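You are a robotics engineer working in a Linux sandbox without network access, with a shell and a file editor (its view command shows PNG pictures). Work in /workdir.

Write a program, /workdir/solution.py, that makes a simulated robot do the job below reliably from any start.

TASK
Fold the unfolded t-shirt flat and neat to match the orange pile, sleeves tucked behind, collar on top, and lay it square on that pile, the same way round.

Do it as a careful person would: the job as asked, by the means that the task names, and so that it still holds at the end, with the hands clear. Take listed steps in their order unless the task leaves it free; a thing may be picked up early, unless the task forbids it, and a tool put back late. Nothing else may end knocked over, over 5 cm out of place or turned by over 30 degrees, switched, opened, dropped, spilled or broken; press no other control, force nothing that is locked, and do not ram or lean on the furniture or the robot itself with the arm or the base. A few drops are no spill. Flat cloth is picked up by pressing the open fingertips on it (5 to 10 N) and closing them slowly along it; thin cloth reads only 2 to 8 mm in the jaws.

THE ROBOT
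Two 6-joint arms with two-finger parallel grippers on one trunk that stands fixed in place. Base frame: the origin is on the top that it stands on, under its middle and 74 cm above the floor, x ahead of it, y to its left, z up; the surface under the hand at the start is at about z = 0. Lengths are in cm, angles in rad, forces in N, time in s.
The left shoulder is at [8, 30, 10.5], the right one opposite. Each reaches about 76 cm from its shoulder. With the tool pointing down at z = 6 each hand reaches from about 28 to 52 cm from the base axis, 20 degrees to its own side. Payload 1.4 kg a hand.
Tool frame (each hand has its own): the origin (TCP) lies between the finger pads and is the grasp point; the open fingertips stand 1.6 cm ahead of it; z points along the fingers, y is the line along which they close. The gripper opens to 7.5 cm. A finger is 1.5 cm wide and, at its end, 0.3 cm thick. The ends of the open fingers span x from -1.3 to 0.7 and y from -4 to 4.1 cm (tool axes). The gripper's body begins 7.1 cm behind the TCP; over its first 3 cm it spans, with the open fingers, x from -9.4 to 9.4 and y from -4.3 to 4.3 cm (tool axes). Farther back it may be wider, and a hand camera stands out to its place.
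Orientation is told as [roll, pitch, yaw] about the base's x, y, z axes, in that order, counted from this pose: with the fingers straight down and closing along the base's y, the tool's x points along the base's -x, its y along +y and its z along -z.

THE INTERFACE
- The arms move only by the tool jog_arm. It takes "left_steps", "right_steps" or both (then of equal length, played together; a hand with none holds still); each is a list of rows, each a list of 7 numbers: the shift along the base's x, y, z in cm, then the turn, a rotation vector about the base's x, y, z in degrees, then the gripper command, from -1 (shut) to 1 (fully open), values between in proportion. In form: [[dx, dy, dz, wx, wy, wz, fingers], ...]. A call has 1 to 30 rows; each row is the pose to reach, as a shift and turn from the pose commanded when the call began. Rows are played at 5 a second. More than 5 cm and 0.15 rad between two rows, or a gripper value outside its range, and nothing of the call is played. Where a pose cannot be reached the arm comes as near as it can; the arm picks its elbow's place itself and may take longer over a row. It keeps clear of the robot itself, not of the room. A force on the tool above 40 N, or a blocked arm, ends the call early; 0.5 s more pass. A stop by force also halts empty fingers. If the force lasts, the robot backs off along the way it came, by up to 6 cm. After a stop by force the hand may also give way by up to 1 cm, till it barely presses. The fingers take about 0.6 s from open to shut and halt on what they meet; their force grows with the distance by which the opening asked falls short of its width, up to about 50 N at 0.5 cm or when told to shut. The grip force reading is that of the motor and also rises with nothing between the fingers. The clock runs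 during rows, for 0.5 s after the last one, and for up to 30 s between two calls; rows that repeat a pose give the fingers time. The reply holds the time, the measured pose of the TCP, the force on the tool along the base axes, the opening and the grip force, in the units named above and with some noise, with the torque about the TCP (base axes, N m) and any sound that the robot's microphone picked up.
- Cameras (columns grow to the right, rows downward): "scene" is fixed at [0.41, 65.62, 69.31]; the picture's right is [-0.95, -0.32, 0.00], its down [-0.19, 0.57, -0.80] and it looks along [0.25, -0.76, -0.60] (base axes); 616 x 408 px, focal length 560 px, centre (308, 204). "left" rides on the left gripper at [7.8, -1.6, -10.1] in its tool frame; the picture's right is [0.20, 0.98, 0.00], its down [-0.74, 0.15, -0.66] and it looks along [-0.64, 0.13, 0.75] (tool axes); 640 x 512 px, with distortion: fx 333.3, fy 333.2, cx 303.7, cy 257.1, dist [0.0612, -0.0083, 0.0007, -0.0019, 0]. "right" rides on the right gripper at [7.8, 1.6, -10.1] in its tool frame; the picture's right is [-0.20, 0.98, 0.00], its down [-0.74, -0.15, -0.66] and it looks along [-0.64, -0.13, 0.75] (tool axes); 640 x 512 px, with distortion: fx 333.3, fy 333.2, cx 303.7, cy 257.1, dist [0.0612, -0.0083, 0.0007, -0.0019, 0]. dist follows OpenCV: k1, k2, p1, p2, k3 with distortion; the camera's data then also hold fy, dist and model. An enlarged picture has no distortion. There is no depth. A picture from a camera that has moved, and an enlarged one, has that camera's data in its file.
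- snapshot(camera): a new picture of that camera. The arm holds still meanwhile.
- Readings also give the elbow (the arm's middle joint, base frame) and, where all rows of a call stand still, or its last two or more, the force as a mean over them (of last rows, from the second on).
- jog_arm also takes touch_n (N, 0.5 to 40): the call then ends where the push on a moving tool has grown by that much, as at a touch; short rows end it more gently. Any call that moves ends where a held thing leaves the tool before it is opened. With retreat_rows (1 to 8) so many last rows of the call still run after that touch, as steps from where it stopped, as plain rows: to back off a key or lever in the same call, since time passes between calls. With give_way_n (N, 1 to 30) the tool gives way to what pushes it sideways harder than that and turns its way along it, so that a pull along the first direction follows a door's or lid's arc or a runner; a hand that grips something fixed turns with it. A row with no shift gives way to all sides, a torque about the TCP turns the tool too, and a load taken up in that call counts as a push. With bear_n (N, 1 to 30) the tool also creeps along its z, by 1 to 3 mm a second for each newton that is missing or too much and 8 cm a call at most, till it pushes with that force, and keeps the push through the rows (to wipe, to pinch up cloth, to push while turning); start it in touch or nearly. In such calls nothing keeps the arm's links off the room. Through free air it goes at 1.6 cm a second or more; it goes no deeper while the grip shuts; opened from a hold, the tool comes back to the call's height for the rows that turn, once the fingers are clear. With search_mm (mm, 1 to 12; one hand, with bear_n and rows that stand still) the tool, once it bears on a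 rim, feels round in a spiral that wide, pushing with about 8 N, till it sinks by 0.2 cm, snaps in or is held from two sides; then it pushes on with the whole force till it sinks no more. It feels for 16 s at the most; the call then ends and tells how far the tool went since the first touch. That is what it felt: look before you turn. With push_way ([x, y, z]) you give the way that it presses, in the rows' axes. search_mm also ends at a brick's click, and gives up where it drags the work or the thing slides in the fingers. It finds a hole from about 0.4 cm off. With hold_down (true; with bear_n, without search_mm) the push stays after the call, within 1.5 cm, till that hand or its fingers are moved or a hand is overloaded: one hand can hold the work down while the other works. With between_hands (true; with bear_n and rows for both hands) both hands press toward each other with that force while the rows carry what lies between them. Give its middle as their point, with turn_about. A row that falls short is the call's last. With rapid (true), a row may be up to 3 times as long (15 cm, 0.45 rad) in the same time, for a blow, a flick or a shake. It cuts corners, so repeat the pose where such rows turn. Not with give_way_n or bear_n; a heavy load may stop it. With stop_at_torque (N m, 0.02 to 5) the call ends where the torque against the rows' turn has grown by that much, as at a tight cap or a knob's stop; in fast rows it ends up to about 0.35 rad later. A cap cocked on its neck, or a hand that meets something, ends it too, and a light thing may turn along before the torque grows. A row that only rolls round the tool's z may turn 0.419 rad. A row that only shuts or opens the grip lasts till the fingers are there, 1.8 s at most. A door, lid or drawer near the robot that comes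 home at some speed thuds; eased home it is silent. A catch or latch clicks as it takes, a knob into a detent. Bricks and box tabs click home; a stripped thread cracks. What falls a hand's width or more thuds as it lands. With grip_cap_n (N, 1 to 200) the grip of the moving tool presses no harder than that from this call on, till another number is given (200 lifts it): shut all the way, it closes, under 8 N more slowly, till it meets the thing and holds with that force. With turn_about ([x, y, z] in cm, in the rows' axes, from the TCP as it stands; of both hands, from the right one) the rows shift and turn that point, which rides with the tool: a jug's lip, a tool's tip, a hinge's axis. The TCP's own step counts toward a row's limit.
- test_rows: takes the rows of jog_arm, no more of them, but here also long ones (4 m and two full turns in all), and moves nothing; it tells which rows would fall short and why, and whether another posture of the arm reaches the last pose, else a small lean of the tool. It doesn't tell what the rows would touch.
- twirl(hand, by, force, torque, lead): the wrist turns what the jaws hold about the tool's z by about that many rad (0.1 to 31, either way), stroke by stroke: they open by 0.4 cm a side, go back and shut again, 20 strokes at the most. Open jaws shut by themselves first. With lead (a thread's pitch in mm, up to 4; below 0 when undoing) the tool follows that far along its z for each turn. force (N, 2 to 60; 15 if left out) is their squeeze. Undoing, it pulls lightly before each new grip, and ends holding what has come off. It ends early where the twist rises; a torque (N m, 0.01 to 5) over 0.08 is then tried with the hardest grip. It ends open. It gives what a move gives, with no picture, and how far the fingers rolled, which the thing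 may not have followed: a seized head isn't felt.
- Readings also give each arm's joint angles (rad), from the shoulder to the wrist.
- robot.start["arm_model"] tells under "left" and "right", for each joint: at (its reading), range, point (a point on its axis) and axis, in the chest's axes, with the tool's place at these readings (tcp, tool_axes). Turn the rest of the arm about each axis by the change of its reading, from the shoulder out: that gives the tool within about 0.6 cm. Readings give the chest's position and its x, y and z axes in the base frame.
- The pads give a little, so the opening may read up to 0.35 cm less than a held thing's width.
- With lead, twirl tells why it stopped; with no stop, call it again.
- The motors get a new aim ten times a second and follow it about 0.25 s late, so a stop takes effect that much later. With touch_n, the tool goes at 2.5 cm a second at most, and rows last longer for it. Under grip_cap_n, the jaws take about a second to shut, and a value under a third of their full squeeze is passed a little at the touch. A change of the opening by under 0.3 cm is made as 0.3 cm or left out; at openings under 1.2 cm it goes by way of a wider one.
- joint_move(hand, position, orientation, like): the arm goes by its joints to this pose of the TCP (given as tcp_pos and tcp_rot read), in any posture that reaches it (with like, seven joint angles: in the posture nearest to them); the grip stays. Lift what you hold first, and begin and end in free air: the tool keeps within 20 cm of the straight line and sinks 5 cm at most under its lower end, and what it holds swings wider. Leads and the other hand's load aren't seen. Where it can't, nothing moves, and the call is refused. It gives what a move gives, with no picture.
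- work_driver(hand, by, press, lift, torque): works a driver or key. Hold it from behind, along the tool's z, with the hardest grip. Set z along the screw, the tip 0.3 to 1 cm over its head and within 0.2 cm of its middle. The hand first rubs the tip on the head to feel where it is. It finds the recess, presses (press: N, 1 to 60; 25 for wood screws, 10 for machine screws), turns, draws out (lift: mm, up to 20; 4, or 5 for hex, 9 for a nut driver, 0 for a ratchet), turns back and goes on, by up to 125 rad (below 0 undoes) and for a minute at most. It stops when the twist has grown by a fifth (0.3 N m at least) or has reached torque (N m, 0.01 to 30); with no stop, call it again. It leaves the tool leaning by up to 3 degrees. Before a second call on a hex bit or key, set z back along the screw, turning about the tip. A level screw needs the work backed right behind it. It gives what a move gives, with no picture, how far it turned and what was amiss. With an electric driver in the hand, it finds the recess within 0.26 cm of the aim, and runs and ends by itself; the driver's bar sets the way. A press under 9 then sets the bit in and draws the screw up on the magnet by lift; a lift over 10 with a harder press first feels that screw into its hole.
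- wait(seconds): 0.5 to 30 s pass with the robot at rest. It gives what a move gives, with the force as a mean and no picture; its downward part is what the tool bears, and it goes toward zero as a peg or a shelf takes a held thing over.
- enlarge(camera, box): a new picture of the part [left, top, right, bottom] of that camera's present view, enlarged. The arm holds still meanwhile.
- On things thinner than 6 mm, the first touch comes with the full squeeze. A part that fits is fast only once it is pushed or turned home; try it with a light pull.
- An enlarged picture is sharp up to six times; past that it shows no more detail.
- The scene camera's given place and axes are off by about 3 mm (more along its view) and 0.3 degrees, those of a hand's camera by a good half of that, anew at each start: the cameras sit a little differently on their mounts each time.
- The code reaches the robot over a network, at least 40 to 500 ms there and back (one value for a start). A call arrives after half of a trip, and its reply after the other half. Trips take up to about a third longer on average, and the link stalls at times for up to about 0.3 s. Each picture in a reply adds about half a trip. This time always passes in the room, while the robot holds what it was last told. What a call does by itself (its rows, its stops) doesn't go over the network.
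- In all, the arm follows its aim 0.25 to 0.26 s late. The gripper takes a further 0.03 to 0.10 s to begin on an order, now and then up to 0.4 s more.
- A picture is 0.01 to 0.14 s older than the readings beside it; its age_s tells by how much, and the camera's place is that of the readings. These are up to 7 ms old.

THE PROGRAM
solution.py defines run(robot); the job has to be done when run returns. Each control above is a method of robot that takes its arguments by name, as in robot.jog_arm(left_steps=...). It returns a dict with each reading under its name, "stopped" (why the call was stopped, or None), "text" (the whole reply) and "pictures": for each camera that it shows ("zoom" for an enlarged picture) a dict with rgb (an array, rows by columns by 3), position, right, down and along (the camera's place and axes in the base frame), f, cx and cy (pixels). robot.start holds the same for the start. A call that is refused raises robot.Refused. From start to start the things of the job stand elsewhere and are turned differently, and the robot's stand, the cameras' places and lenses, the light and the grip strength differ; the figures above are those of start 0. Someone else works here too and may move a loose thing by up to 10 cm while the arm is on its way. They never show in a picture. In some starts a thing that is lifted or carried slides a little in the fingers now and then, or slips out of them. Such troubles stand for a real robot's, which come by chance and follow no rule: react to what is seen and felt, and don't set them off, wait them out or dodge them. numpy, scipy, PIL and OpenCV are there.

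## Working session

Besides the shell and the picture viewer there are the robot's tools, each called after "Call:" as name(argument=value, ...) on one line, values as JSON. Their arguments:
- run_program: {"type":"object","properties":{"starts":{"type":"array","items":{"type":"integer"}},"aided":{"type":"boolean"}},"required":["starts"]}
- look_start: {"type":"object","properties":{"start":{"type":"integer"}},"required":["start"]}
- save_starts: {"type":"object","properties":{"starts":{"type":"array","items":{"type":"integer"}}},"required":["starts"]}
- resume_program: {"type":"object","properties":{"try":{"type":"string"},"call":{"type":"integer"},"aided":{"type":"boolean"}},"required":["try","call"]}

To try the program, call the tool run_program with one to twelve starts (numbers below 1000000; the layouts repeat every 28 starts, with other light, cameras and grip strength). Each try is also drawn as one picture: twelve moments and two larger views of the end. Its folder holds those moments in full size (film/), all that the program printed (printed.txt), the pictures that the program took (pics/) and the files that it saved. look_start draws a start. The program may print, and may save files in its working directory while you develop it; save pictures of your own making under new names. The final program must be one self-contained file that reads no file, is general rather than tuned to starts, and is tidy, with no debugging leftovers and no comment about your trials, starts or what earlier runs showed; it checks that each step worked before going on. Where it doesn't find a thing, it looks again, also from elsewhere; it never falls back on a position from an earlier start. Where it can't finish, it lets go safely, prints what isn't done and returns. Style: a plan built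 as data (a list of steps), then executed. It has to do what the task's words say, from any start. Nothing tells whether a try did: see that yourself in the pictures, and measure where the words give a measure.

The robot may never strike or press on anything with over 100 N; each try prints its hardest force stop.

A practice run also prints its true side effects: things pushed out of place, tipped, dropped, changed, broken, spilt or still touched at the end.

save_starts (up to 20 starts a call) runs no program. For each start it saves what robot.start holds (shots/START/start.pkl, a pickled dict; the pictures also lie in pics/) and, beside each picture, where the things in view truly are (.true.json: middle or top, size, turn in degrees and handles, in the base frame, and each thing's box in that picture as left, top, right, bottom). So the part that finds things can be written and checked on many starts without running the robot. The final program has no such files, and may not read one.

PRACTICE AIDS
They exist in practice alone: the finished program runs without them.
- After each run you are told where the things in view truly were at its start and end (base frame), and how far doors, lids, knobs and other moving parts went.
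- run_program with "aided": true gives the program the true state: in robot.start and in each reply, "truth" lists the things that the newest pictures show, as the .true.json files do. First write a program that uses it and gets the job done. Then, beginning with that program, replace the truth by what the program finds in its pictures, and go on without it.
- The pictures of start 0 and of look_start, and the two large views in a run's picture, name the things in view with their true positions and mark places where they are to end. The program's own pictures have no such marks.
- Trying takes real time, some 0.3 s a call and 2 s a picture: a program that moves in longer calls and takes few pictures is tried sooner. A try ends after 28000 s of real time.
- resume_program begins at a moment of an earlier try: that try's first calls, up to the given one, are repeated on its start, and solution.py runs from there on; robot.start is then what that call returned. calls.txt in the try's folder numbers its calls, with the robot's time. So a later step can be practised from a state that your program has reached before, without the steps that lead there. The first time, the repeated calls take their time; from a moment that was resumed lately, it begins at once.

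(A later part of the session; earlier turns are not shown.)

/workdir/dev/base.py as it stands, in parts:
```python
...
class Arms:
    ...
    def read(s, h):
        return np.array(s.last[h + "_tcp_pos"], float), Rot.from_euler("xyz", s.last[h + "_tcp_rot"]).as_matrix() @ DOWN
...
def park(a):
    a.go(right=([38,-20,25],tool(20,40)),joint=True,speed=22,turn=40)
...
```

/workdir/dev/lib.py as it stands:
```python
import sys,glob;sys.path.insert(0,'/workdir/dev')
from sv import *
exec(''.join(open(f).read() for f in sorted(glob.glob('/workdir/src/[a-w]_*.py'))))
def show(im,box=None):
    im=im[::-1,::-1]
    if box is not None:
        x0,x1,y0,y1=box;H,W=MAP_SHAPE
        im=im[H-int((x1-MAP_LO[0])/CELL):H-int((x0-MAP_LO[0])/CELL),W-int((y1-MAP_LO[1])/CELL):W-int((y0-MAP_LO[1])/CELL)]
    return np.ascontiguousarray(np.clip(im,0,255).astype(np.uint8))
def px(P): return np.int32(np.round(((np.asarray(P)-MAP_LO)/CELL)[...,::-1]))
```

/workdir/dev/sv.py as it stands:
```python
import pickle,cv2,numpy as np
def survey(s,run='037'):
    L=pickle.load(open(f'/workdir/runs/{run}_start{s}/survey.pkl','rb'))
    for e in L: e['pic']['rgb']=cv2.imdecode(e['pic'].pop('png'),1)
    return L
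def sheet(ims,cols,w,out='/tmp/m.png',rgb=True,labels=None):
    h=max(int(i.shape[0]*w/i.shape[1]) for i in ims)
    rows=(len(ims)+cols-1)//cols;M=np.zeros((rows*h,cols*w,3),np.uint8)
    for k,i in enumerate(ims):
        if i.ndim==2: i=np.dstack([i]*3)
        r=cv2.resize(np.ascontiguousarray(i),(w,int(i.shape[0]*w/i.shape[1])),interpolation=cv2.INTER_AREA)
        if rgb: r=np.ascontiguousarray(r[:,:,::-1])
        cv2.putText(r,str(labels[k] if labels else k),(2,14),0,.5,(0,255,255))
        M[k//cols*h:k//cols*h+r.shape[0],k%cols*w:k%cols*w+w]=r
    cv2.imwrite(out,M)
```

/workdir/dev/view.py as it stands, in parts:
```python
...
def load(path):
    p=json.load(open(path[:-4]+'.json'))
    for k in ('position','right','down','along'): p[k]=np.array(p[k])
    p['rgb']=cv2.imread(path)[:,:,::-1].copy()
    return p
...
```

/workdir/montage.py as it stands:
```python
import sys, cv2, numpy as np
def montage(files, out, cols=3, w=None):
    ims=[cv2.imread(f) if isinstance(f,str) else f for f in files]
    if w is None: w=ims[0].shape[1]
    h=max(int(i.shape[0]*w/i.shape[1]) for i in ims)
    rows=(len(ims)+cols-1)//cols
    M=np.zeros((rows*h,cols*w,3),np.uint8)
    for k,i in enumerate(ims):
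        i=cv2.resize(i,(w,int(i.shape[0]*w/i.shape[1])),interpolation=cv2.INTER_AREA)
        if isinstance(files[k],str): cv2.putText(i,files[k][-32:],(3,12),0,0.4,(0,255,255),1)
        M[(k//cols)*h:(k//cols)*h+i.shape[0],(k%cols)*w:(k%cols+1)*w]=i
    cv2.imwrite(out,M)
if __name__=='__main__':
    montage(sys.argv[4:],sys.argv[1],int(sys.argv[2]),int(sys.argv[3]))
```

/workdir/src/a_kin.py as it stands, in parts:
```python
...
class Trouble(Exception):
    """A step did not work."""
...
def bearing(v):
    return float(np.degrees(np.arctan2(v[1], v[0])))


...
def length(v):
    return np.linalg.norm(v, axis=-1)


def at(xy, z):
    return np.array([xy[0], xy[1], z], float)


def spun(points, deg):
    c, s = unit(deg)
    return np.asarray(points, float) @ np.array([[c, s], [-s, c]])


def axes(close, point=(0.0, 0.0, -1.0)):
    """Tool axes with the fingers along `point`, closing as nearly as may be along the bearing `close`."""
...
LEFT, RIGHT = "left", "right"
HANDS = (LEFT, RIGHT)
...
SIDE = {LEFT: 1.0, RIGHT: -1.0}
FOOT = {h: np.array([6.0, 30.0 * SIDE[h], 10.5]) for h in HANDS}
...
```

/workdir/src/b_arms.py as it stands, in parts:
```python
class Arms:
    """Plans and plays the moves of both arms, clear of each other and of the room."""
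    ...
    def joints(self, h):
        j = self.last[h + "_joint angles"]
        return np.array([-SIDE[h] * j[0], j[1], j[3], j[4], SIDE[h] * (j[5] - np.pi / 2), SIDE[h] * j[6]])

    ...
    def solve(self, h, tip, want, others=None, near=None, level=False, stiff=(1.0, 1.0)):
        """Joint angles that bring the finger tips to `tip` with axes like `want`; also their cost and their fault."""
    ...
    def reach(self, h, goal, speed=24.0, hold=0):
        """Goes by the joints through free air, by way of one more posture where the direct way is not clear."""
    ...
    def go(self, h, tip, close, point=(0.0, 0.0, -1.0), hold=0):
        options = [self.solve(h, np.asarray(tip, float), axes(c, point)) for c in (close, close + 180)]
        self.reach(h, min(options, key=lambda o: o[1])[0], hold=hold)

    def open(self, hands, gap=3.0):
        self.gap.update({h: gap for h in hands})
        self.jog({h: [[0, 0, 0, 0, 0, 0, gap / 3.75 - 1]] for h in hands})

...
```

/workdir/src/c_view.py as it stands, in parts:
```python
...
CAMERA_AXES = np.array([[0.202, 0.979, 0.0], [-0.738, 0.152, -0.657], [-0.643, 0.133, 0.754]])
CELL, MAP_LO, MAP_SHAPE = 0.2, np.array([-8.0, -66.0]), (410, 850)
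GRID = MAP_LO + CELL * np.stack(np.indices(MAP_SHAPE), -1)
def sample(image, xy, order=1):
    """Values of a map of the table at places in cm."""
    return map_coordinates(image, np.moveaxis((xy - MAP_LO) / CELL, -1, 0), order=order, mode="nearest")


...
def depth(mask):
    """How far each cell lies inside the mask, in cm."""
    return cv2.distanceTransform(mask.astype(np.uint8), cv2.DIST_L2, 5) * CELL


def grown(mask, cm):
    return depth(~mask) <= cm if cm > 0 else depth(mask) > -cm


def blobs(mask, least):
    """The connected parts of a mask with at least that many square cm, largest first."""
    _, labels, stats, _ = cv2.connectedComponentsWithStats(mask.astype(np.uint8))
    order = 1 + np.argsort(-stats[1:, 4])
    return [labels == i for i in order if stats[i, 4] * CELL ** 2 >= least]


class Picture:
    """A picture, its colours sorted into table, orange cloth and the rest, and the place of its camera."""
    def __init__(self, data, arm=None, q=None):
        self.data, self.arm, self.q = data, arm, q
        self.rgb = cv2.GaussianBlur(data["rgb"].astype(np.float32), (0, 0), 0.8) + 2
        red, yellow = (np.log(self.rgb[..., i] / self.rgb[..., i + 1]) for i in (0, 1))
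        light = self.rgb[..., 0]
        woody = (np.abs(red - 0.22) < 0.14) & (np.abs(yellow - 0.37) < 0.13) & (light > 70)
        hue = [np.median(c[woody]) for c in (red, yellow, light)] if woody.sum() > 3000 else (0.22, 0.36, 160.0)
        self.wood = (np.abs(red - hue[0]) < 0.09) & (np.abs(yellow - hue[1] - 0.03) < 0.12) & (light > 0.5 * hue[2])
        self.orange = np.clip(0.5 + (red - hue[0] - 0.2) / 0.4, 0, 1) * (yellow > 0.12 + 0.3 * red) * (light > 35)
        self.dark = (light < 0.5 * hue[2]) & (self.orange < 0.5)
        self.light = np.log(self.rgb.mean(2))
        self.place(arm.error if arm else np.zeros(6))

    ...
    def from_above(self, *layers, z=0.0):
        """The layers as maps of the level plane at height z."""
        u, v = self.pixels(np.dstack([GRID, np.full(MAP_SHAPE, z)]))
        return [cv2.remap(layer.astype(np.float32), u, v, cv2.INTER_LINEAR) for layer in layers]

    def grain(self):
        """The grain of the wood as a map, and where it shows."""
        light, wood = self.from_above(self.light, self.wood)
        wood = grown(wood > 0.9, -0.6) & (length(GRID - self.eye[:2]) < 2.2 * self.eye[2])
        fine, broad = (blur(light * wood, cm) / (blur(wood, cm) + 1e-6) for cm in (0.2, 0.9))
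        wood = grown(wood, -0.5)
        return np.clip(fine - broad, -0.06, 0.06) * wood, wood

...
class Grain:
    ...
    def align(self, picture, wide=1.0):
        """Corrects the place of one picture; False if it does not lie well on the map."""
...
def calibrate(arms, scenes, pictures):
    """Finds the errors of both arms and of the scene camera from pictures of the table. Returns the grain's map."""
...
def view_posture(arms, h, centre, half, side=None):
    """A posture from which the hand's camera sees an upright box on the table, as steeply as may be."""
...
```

View /tmp/m.png

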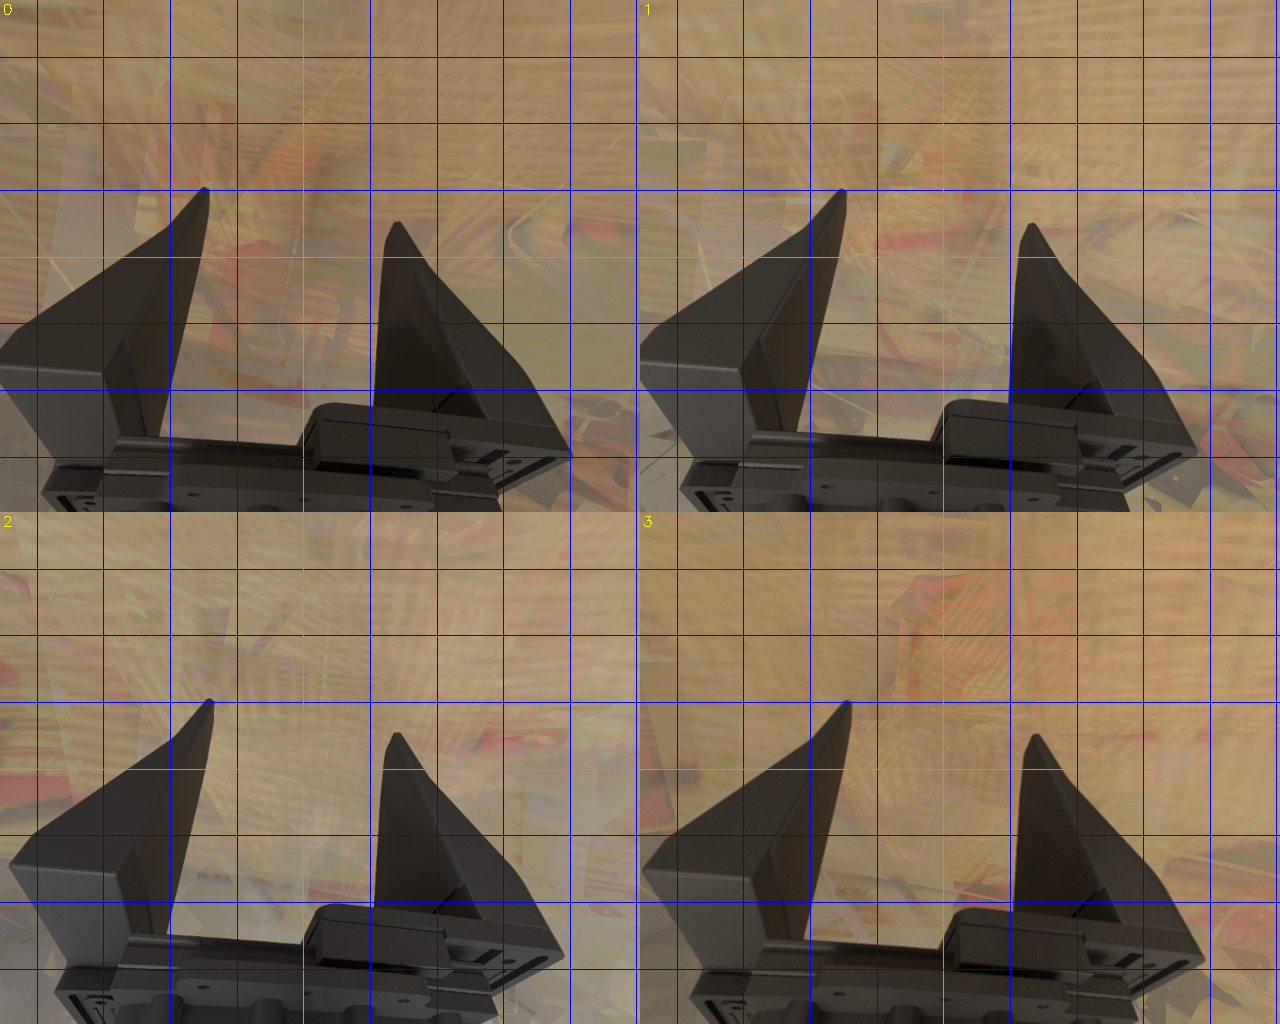

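```bash
cd /workdir; for r in 005 006 007; do sed -n '/^def run/,$p' runs/${r}_start27/solution.py; done; grep -v "^ *$" runs/005_start27/printed.txt | cut -c1-260 | head -50; sed -n '/^def flip/,$p' runs/034_start27/solution.py
```

```text
def run(robot):
    a=Arms(robot)
    L='left';Rr='right'
    sh=[t for t in robot.start['truth'] if t['name']=='orange t-shirt'][0]
    c=np.array(sh['centre'])
    a.go(left=fk(L,[-0.9,0.15,1.3,1.45,-0.45,1.7]),right=([25,-30,25],tool(0,30)),joint=True,hold=1)
    a.snap(L)
    hd=heading(L,c)
    a.go(left=([c[0],c[1],20],tool(hd,20)),joint=True)
    a.snap(L)
    a.go(left=([c[0],c[1],6],tool(hd,10)),speed=10)
    a.snap(L)
    a.go(left=([c[0],c[1],6],tool(hd,10),-1),n=5,hold=2)
    a.snap(L)
    a.go(left=([c[0],c[1],30],tool(hd,40)))
    a.snap('scene')
    a.go(left=([c[0]+5,c[1]+5,50],tool(hd,85)))
    a.snap('scene')
    a.go(left=([38,15,50],tool(-25,85)),right=([22,-18,22],tool(60,45)),joint=True,hold=5)
    a.snap('scene');a.snap(Rr);a.snap(L)
    a.go(left=([38,0,40],tool(-35,70)),joint=True)
    a.go(left=([36,40,5],tool(15,25)),speed=15)
    a.snap('scene')
    a.go(left=([36,40,5],tool(15,25),1),n=3)
    a.go(left=([36,40,20],tool(15,25),1))
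    a.go(left=fk(L,[0.25,-0.09,1.21,1.47,-0.47,2.0]),joint=True,hold=2)
    a.snap(L);a.snap('scene')
    robot.enlarge(camera=L,box=[160,0,480,256])
def run(robot):
    a=Arms(robot)
    L='left';Rr='right'
    a.go(left=fk(L,[0.0,-0.15,1.35,1.47,-0.75,2.0]),joint=True,hold=2)
    p=a.snap(L)
    hsv=cv2.cvtColor(p['rgb'],cv2.COLOR_RGB2HSV)
    m=(hsv[...,0]<12)&(hsv[...,1]>160)&(hsv[...,2]>60)
    m=cv2.morphologyEx(m.astype(np.uint8),cv2.MORPH_OPEN,np.ones((5,5)))
    y,x=np.nonzero(m)
    r=robot.enlarge(camera=L,box=[int(x.min()-10),int(y.min()-10),int(x.max()+10),int(y.max()+10)])
    print({k:(v if k!='rgb' else v.shape) for k,v in r['pictures']['zoom'].items()},r['text'])
    a.go(left=fk(L,[1.05,-0.15,1.45,1.47,-0.65,2.0]),joint=True,hold=2)
    p=a.snap(L)
    hsv=cv2.cvtColor(p['rgb'],cv2.COLOR_RGB2HSV)
    m=(hsv[...,0]<12)&(hsv[...,1]>160)&(hsv[...,2]>60)
    m=cv2.morphologyEx(m.astype(np.uint8),cv2.MORPH_OPEN,np.ones((5,5)))
    n,lab,st,_=cv2.connectedComponentsWithStats(m)
    for x,y,w,h,ar in st[1:]:
        if ar>2000: r=robot.enlarge(camera=L,box=[int(max(x-10,0)),int(max(y-10,0)),int(min(640,x+w+10)),int(min(512,y+h+10))])
    print(r['truth'])
def run(robot):
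    a=Arms(robot)
    L='left';Rr='right'
    c=np.array([34,29.])
    a.go(left=view_pose(L,c,14,20),joint=True,hold=2)
    p=a.snap(L)
    z=zoom(a,L,p,c,14,20)
    print({k:(v if k!='rgb' else v.shape) for k,v in z.items()})
    c=np.array([22,65.])
    a.go(left=view_pose(L,c,22,22),joint=True,hold=2)
    r=robot.snapshot(camera=L);p=r['pictures'][L]
    t=[t for t in r['truth'] if 'folded' in t['name']];print(t)
    zoom(a,L,p,t[0]['centre'],17,17)
t=3.4 real 1.7/3.4 left cmd [19.  -4.3 25.8] at [19.03, -4.29, 25.57] F [1.7, -2.0, 2.2] gap 7.49 0.1
t=3.4 real 1.7/3.4 right cmd [ 25. -30.  25.] at [24.96, -29.92, 24.94] F [0.6, -0.1, 1.9] gap 7.49 0.1
   shirt {'own_corners': [[21.4, -2.8, 0.5], [22.0, -9.3, 0.6], [23.6, -16.1, 0.5], [15.0, -2.1, 0.5]], 'neck': [21.6, -13.5, 4.5], 'lies_open': 0.17, 'top_z': 11.5}
t=7.2 real 1.9/3.8 left cmd [20.2 -8.1 20. ] at [20.15, -8.07, 20.11] F [-1.2, 4.0, -2.1] gap 7.49 0.1
   shirt {'own_corners': [[21.4, -2.8, 0.5], [22.0, -9.3, 0.6], [23.6, -16.1, 0.5], [15.0, -2.1, 0.5]], 'neck': [21.6, -13.5, 4.5], 'lies_open': 0.17, 'top_z': 11.5}
t=9.5 real 4.6/2.3 left cmd [20.2 -8.1  6. ] at [20.3, -8.16, 6.1] F [0.0, 0.6, 2.0] gap 7.49 0.2
   shirt {'own_corners': [[21.5, -2.6, 0.5], [22.5, -9.4, 0.5], [23.6, -16.4, 0.5], [15.0, -2.1, 0.5]], 'neck': [21.1, -14.1, 3.6], 'lies_open': 0.18, 'top_z': 8.8}
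t=18.4 real 49.2/8.9 left cmd [20.2 -8.1  6. ] at [20.28, -8.18, 5.96] F [0.7, -0.6, 1.2] gap 0.72 23.6
   shirt {'own_corners': [[21.5, -2.5, 0.5], [22.5, -9.4, 0.5], [23.6, -16.5, 0.5], [14.9, -2.0, 0.5]], 'neck': [20.6, -14.3, 3.5], 'lies_open': 0.18, 'top_z': 8.9}
t=20.4 real 11.0/2.0 left cmd [20.2 -8.1 30. ] at [20.02, -8.06, 29.85] F [-2.1, 5.1, -6.9] gap 0.72 23.8
   shirt {'own_corners': [[15.4, -3.8, 1.8], [17.1, -7.9, 2.2], [20.6, -15.2, 15.8], [12.2, -10.1, 11.8]], 'neck': [22.2, -17.6, 29.4], 'lies_open': 0.14, 'top_z': 33.1}
t=22.3 real 8.5/1.9 left cmd [25.2 -3.1 50. ] at [25.26, -3.08, 49.6] F [0.8, -2.6, 4.8] gap 0.68 23.4
   shirt {'own_corners': [[20.8, -1.4, 20.3], [24.1, -2.6, 21.3], [26.5, -10.7, 38.8], [21.3, -11.5, 32.6]], 'neck': [26.9, -10.0, 54.0], 'lies_open': 0.11, 'top_z': 55.5}
t=25.8 real 16.3/3.5 left cmd [38. 15. 50.] at [37.92, 14.94, 49.68] F [1.2, -0.6, 2.6] gap 0.68 22.6
t=25.8 real 16.3/3.5 right cmd [ 22. -18.  22.] at [21.99, -18.06, 21.97] F [0.0, -0.6, 0.1] gap 7.49 0.0
   shirt {'own_corners': [[32.4, 14.0, 20.7], [35.6, 15.3, 21.7], [43.3, 12.0, 39.3], [39.1, 7.5, 33.0]], 'neck': [42.8, 13.2, 53.5], 'lies_open': 0.11, 'top_z': 55.7}
   shirt {'own_corners': [[32.4, 13.8, 20.8], [35.5, 15.1, 21.7], [43.2, 11.9, 39.3], [39.0, 7.5, 33.0]], 'neck': [42.9, 13.2, 53.5], 'lies_open': 0.11, 'top_z': 55.7}
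   shirt {'own_corners': [[32.2, 13.6, 20.8], [35.2, 15.1, 21.8], [43.2, 12.0, 39.3], [38.8, 7.5, 33.0]], 'neck': [42.8, 13.2, 53.5], 'lies_open': 0.11, 'top_z': 55.7}
t=27.8 real 8.4/2.0 left cmd [38.  0. 40.] at [37.91, 0.04, 39.8] F [0.1, -0.8, 2.6] gap 0.68 22.6
t=31.9 real 18.5/4.1 left cmd [36. 40.  5.] at [35.91, 39.82, 5.05] F [-2.9, -1.5, -0.2] gap 0.68 21.9
   shirt {'own_corners': [[27.3, 14.3, 0.3], [30.9, 15.0, 1.3], [40.2, 29.6, 0.1], [37.4, 19.6, 2.6]], 'neck': [41.8, 43.2, 1.4], 'lies_open': 0.3, 'top_z': 7.9}
t=33.4 real 4.7/1.5 left cmd [36. 40.  5.] at [35.93, 39.96, 5.05] F [-1.1, -2.0, -0.5] gap 7.45 0.1
t=35.0 real 1.4/1.6 left cmd [36. 40. 20.] at [36.02, 39.96, 19.98] F [-4.3, -1.8, -2.7] gap 7.45 0.1
t=39.1 real 1.9/4.1 left cmd [39.1 27.  36.4] at [39.15, 27.05, 36.36] F [-0.7, -1.2, -2.1] gap 7.45 0.0
   shirt {'own_corners': [[27.3, 14.3, 0.2], [30.8, 14.9, 1.3], [40.2, 29.5, 0.1], [37.4, 19.5, 2.0]], 'neck': [41.4, 42.8, 0.4], 'lies_open': 0.31, 'top_z': 7.5}
   shirt {'own_corners': [[27.3, 14.3, 0.2], [30.8, 14.9, 1.3], [40.2, 29.5, 0.1], [37.4, 19.5, 2.0]], 'neck': [41.4, 42.8, 0.4], 'lies_open': 0.31, 'top_z': 7.5}
def flip(a,h,p,t,tilt=40,hgt=.55,gap=3.0,z=0,zend=1.5,close=None,push=0):
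    p,t=A(*p),A(*t);d=t-p;u=d/np.linalg.norm(d)
    a.pinch(h,p,bearing(d) if close is None else close,gap=gap,z=z)
    p0,R=a.pose(h);truth(a,h);z0=z+.5
    ax=A(-u[1],u[0],0);r=np.linalg.norm(d)/2
    keys=[]
    for s in np.linspace(0,1,7)[1:]:
        c=(1-np.cos(np.pi*s))/2
        keys.append({h:(at(p+d*c,z0+(zend-z0)*c+hgt*r*np.sin(np.pi*s)),turned(R,ax,tilt*c))})
    a.carry(keys,speed=10,hold=1);truth(a,h)
    a.open([h],gap+.5)
    a.carry([{h:(a.tip(h)+at(u*2,2),a.pose(h)[1])},{h:(a.tip(h)+at(u*3,8),a.pose(h)[1])}])
def run(robot):
    a=resumed(robot)
    flip(a,L_,[33.6,47.6],[33.8,26.5],zend=1.5)
    side_look(a)
    flip(a,L_,[56.5,40.6],[56.3,30.8],hgt=.8)
    side_look(a)
    flip(a,L_,[31,5.3],[32.5,29.5],zend=2.5)
    side_look(a)
    flip(a,L_,[55.5,11.6],[56,22],hgt=.8)
    side_look(a);truth(a)
```

```bash
cd /workdir; python3 montage.py /tmp/m.png 6 330 runs/005_start27/pics/*.png runs/007_start27/pics/*.png runs/008_start27/pics/*.png
```

```text
(no output)
```

View /tmp/m.png

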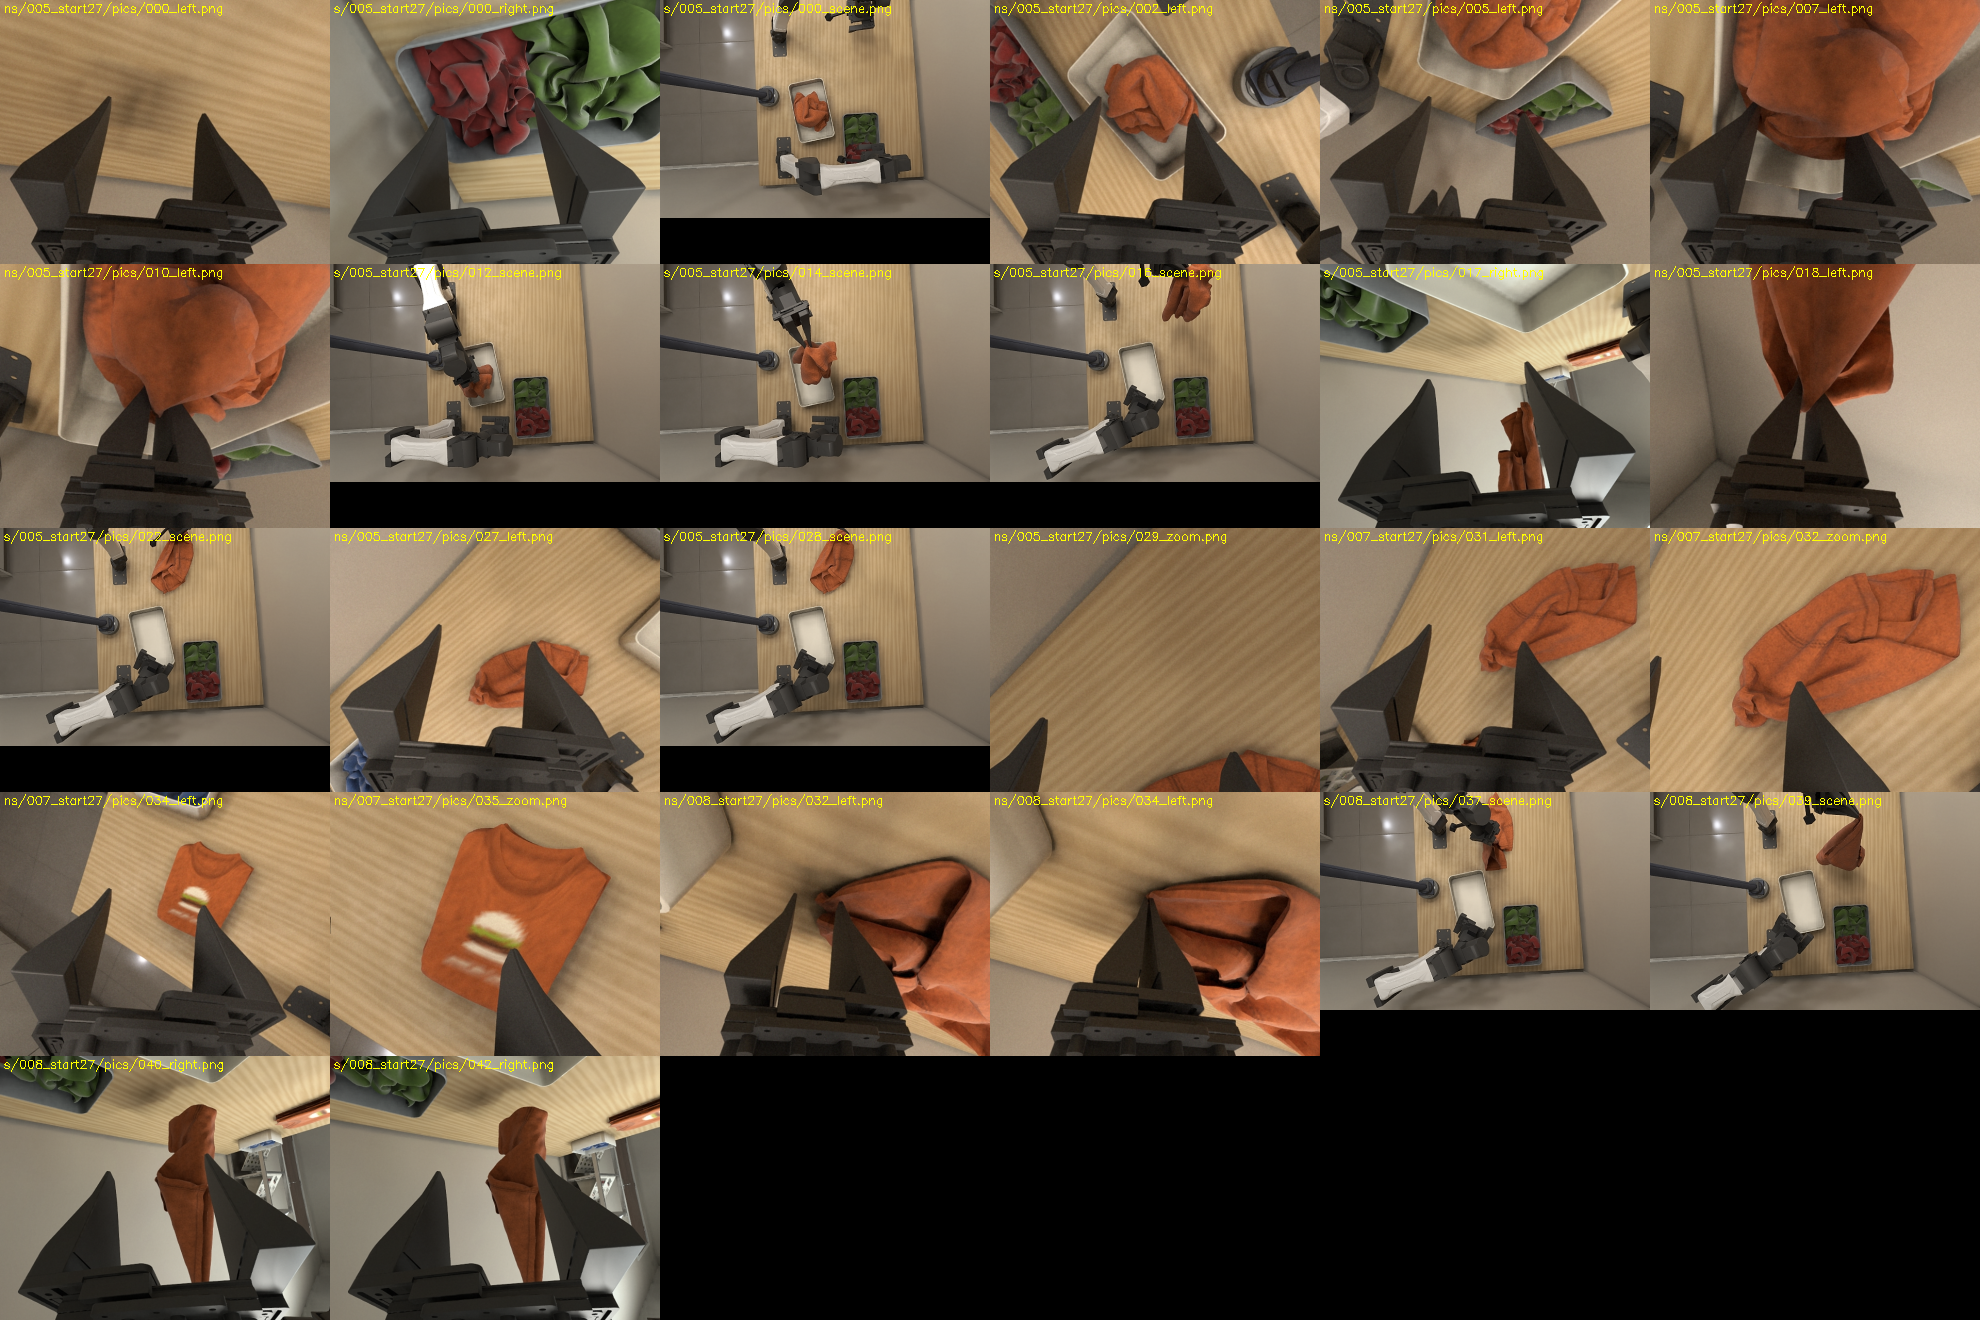

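```bash
cd /workdir; python3 - <<'E'
p='src/c_view.py';s=open(p).read()
s=s.replace('''        self.dark = (light < 0.5 * hue[2]) & (self.orange < 0.5)
''','''        self.clear = np.ones(light.shape, np.uint8)
        if arm:
            cv2.fillPoly(self.clear, [np.int32((FINGERS * [SIDE[arm.h], 1]) * data["f"] + [data["cx"], data["cy"]])], 0)
''')
s=s.replace('''CELL, MAP_LO,''','''# Where the open left hand hides its own camera's view, in focal lengths from the picture's centre.
FINGERS = np.array([(-1.1, 0.25), (-0.31, -0.27), (-0.22, -0.22), (-0.36, 0.38), (0.16, 0.38), (0.21, -0.16), (0.34, -0.16),
                    (0.9, 0.55), (0.9, 0.9), (-1.1, 0.9)])
CELL, MAP_LO,''')
open(p,'w').write(s)
E
cat > src/d_table.py <<'E'


# ------------------------------------------------------------------------------------------------ the table

PILE_HEIGHT = 4.2
SURVEY = [(LEFT, (52, 55), (15, 28), None), (LEFT, (24, 62), (17, 20), None), (RIGHT, (50, 0), (15, 25), 0),
          (RIGHT, (50, 5), (15, 18), 1), (RIGHT, (50, 0), (15, 18), -1), (RIGHT, (46, -2), None, 0),
          (RIGHT, (22, -12), (14, 25), None), (LEFT, (22, 48), (16, 20), None), (LEFT, (30, 22), (15, 25), None),
          (LEFT, (50, 10), (15, 25), 0), (LEFT, (48, 5), (15, 18), 1), (LEFT, (48, 15), (15, 18), -1),
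          (LEFT, (46, 12), None, 0), (LEFT, (46, 12), None, 1), (LEFT, (46, 12), None, -1)]
WORK_AREA = [((36, 25), (13, 30)), ((58, 25), (12, 32))]


def filled(polygon):
    """The cells inside a polygon."""
    corners = np.int32(np.round((polygon - MAP_LO)[:, ::-1] / CELL * 16))
    return cv2.fillPoly(np.zeros(MAP_SHAPE, np.uint8), [corners], 1, shift=4) > 0


def outline(mask):
    contours = cv2.findContours(mask.astype(np.uint8), cv2.RETR_EXTERNAL, cv2.CHAIN_APPROX_NONE)[0]
    return MAP_LO + CELL * max(contours, key=len)[:, 0, ::-1]


def area(mask):
    return np.count_nonzero(mask) * CELL ** 2


class Box:
    """A rectangle on the table: its middle, the bearing of its length, and its length and width."""

    def __init__(self, middle, heading, size):
        self.middle, self.heading, self.size = np.asarray(middle, float), heading, np.asarray(size, float)

    @classmethod
    def around(cls, mask, toward):
        """The box whose sides fit the mask's outline best, headed as nearly as may be to the bearing `toward`."""
        edge = outline(mask)

        def sides(heading):
            points = spun(edge, -heading)
            lo, hi = np.percentile(points, [6, 94], axis=0)
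            return np.minimum(np.minimum(np.abs(points - lo), np.abs(points - hi)).min(1), 1.0).mean(), heading, lo, hi

        _, heading, lo, hi = min((sides(toward + turn) for turn in np.arange(-45, 45, 0.5)), key=lambda s: s[0])
        return cls(spun((lo + hi) / 2, heading), heading, hi - lo)

    def outside(self, points):
        """Places given along and across the box, in the base frame."""
        return self.middle + spun(points, self.heading)

    def inside(self, points):
        return spun(points - self.middle, -self.heading)

    def corners(self):
        return self.outside(np.array([(1, 1), (1, -1), (-1, -1), (-1, 1)]) * self.size / 2)


class View:
    """The level plane at height z, put together from pictures; each place mostly from the one that sees it steepest."""

    def __init__(self, pictures, z=0.5):
        total, weight = 0.0, np.full(MAP_SHAPE, 1e-12)
        for p in pictures:
            colours, clear = p.from_above(np.dstack([p.data["rgb"], p.orange]), p.clear, z=z)
            w = np.minimum(depth(clear > 0.9), 3.0) * np.exp(-4 * (length(GRID - p.eye[:2]) / (p.eye[2] - z)) ** 2)
            total, weight = total + colours * w[..., None], weight + w
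        self.rgb, self.seen = total[..., :3] / weight[..., None], weight > 1e-4
        self.orange = (total[..., 3] / weight > 0.5) & self.seen
        self.cloth = grown(grown(binary_fill_holes(self.orange), -0.5), 0.5)
        self.print = self.cloth & ~self.orange & self.seen & (self.rgb[..., 1] > 0.7 * self.rgb[..., 0])


class Table:
    """Looks at the table with the hands' cameras, and keeps track of where it is bare and where the pile lies."""

    def __init__(self, arms):
        self.arms, self.grain, self.pile = arms, None, None
        self.bare = np.zeros(MAP_SHAPE, bool)

    def snapshot(self, camera):
        data = self.arms.robot.snapshot(camera=camera)["pictures"][camera]
        picture = Picture(data, self.arms.arm[camera], self.arms.joints(camera)) if camera in HANDS else Picture(data)
        if self.grain:
            self.grain.align(picture)
        return picture

    def picture_of(self, centre, half, h=LEFT, side=None):
        """A picture of an upright box on the table, or without `half`, of a place from close by."""
        arms, centre = self.arms, np.asarray(centre, float)
        arms.gap[h] = 7.5
        if half is None:
            q = arms.solve(h, at(centre, 17), axes(90 + 80 * side + bearing(centre - FOOT[h][:2])))[0]
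        else:
            q = view_posture(arms, h, centre, np.asarray(half, float), side)
        arms.reach(h, q, hold=2)
        return self.snapshot(h)

    def survey(self):
        """Calibrates the arms, maps the bare table, and finds the pile. Returns where the shirt lies."""
        arms, pictures, scenes = self.arms, [], []
        self.grain = None
        for i, (h, centre, half, side) in enumerate(SURVEY):
            pictures.append(self.picture_of(centre, half, h, side))
            if h == RIGHT and SURVEY[i + 1][0] == LEFT:
                arms.park(RIGHT)
            if i % 6 == 1 or i == len(SURVEY) - 1:
                scenes.append(self.snapshot("scene"))
        self.grain = calibrate([arms.arm[h] for h in HANDS], scenes, pictures)
        self.map_room(scenes + pictures)
        view = View(pictures, PILE_HEIGHT)
        found = sorted(blobs(view.cloth, 80)[:2], key=lambda b: area(b & view.print))
        if len(found) < 2:
            raise Trouble("the shirt and the pile are not both in sight")
        self.pile = Box.around(found[1], 0.0)
        self.find_pile()
        return GRID[found[0]].mean(0)

    def map_room(self, pictures):
        for p in pictures:
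            wood = p.from_above(p.wood)[0] > 0.9
            self.bare |= grown(grown(wood, -0.6), 0.6) & (length(GRID - p.eye[:2]) < 2 * p.eye[2])
        free = grown(grown(grown(grown(self.bare, 1.0), -4.0), 3.0), 0.0)
        self.clearance = depth(free) - depth(~free)
        self.arms.room = lambda xy: np.maximum(sample(self.clearance, xy), 0)
        self.arms.walls = (np.percentile(GRID[free][:, 0], 99.5) - 1, np.percentile(GRID[free][:, 1], 0.5) + 1)

    def stack(self, box, height):
        """A picture's view of the top of a flat-sided stack near the box, and the place that the stack takes."""
        for shift in ((0, 0), (-6, 0), (6, 0), (0, 8), (0, -8)):
            picture = self.picture_of(box.middle + shift, (15, 16))
            top, foot = View([picture], height), View([picture], 0.0)
            near = filled(box.corners())
            for mask in blobs(top.cloth & foot.cloth, 150):
                if area(mask & near) > 50:
                    if (top.seen & foot.seen)[grown(mask, 1.0)].all():
                        return top, mask
                    box = Box.around(mask, box.heading)
        raise Trouble("a folded shirt is not where it was")

    def find_pile(self):
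        view, mask = self.stack(self.pile, PILE_HEIGHT)
        if area(view.print & mask) < 5:
            raise Trouble("the pile's print does not show")
        self.pile = Box.around(mask, bearing(GRID[mask].mean(0) - GRID[view.print & mask].mean(0)))

    def find_shirt(self, boxes=WORK_AREA):
        """Takes pictures until the whole shirt is in them. Returns their view and the shirt's silhouette."""
        pictures = [self.picture_of(*box) for box in boxes]
        elsewhere = [((45, 55), (20, 25)), ((25, -10), (15, 25)), ((50, -10), (18, 25))]
        while True:
            view = View(pictures)
            found = blobs(view.cloth & ~grown(filled(self.pile.corners()), 3.0), 120)
            unseen = grown(found[0], 1.0) & ~view.seen if found else None
            if found and not unseen.any():
                return view, found[0]
            if len(pictures) >= len(boxes) + len(elsewhere):
                raise Trouble("the shirt is not wholly in sight")
            box = (GRID[blobs(unseen, 0)[0]].mean(0), (12, 16)) if found else elsewhere[len(pictures) - len(boxes)]
            pictures.append(self.picture_of(*box))

    def place(self, footprint, reaches, headings):
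        """The frame in which a footprint lies clearest of things, with each (hand, point, distance) within reach."""
        origins = GRID[100:390:5, 250:650:5].reshape(-1, 1, 2)
        options = []
        for heading in headings:
            clearance = sample(self.clearance, origins + spun(footprint, heading))
            cost = np.maximum(0, 4 - clearance.min(1)) ** 2 + 0.001 * (heading - np.mean(headings)) ** 2
            for h, point, most in reaches:
                far = length(origins[:, 0] + spun(point, heading) - FOOT[h][:2])
                cost += np.maximum(0, far + 3 - most) ** 2 + np.maximum(0, 21 - far) ** 2
            options.append((cost.min(), Box(origins[np.argmin(cost), 0], heading, (0, 0))))
        return min(options, key=lambda o: o[0])[1]
E
python3 - <<'E'
p='/workdir/src/b_arms.py';s=open(p).read()
s=s.replace('''    def open(self, hands''','''    def park(self, h):
        self.go(h, (32, 36 * SIDE[h], 22), 90)

    def open(self, hands''')
open(p,'w').write(s)
E
cat > /tmp/r3.py <<'E'
import sys;sys.path.insert(0,'/workdir/dev')
from lib import *
import json,time
class R: start={}
ims=[]
for s in range(12):
    arm,S,P,G=pickle.load(open(f'/tmp/sv{s}.pkl','rb'))
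    for p in P:
        p.clear=Picture(p.data,p.arm,p.q).clear
    a=Arms(R);a.arm=arm;T=Table(a);T.map_room(S+P);t=time.time()
    v=View(P[2:] if len(P)>15 else P,PILE_HEIGHT)
    found=sorted(blobs(v.cloth,80)[:2],key=lambda b:area(b&v.print))
    b=Box.around(found[1],0.)
    print(s,np.round(a.walls,1),[(round(area(f)),round(area(f&v.print))) for f in found],GRID[found[0]].mean(0).round(1),b.middle.round(1),b.heading,b.size.round(1),round(time.time()-t,1))
    im=v.rgb.copy();im[np.abs(T.clearance)<.25]=(0,0,255);im[v.print]=(0,255,0);im[~v.seen]*=0
    cv2.polylines(im,[px(b.corners())],True,(255,255,255));ims.append(show(im))
sheet(ims,3,660)
E
python3 /tmp/r3.py; grep -h -A12 folded shots/5/pics/000_scene.true.json | tr -d ' \n' | cut -c1-400; echo;  grep -h -A12 folded shots/7/pics/000_scene.true.json | tr -d ' \n' | cut -c1-400
```

```text
0 [ 72. -41.] [(246, 0), (376, 36)] [19.8 -0.2] [18.1 65.1] -9.5 [21.6 18.1] 0.9
1 [ 71.2 -51.8] [(237, 0), (380, 33)] [ 20.1 -11.1] [18.  63.9] 0.0 [21.6 18.2] 0.8
2 [ 71.  -59.8] [(175, 0), (343, 29)] [ 22.  -24.5] [18.1 51.7] -2.0 [20.9 17.5] 1.0
3 [ 72.4 -40.6] [(209, 0), (360, 37)] [19.2 -3.2] [22.  61.7] 4.0 [20.9 17.9] 0.9
4 [ 72.6 -41.4] [(235, 0), (384, 38)] [20.4 -4.1] [18.6 72.8] -1.5 [21.5 18.6] 1.0
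5 [ 72.4 -58.8] [(202, 0), (377, 38)] [ 22.1 -21.3] [26.3 41.1] 3.5 [21.4 18.1] 0.9
6 [ 70.6 -40.4] [(219, 0), (365, 35)] [20.5 -3.7] [18.1 72.1] 1.5 [21.2 18.5] 0.8
7 [ 72.6 -49.6] [(211, 0), (361, 32)] [ 23.5 -16.8] [22.3 52. ] 17.5 [21.1 17.7] 0.9
8 [ 71.2 -41.8] [(231, 1), (370, 27)] [18.9 -2.1] [17.4 73.6] -0.5 [21.2 18.4] 0.8
9 [ 71.4 -51. ] [(228, 0), (356, 32)] [ 19.5 -12.4] [19.1 53.1] -14.0 [21.  17.5] 0.8
10 [ 72.4 -41.4] [(229, 0), (366, 31)] [19.4 -2.8] [27.7 62.1] -22.5 [21.3 17.8] 0.8
11 [ 71.4 -40.6] [(213, 0), (371, 33)] [19.1 -5.7] [18.8 72.8] 0.0 [21.2 18.4] 0.9
{"time_s":0.0,"things":[{"name":"oranget-shirt","centre":[21.3,-21.5,3.9],"corners":[[16.0,-11.3,0.8],[15.2,-26.4,7.1],[27.4,-29.5,1.8],[24.5,-12.0,0.9]],"top_z":11.5,"own_corners":[[23.2,-16.3,0.5],[22.9,-22.9,0.6],[23.6,-29.8,0.5],[17.0,-14.8,0.5]],"lies_open":0.17,"neck":[22.0,-26.9,4.5],"box":[350,237,477,321]},{"name":"greennapkin","centre":[43.4,-37.8,2.0],"corners":[[35.4,-32.8,0.5],[36.3,-

{"time_s":0.0,"things":[{"name":"oranget-shirt","centre":[23.1,-17.2,3.9],"corners":[[17.5,-22.6,5.0],[28.1,-26.0,1.8],[27.6,-8.2,0.9],[19.2,-6.4,0.8]],"top_z":11.5,"own_corners":[[25.7,-12.3,0.5],[24.6,-18.8,0.6],[24.3,-25.8,0.5],[19.7,-10.0,0.5]],"lies_open":0.17,"neck":[23.2,-22.7,4.5],"box":[345,279,467,351]},{"name":"greennapkin","centre":[43.4,-27.8,2.0],"corners":[[35.4,-22.8,0.5],[36.3,-36
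```

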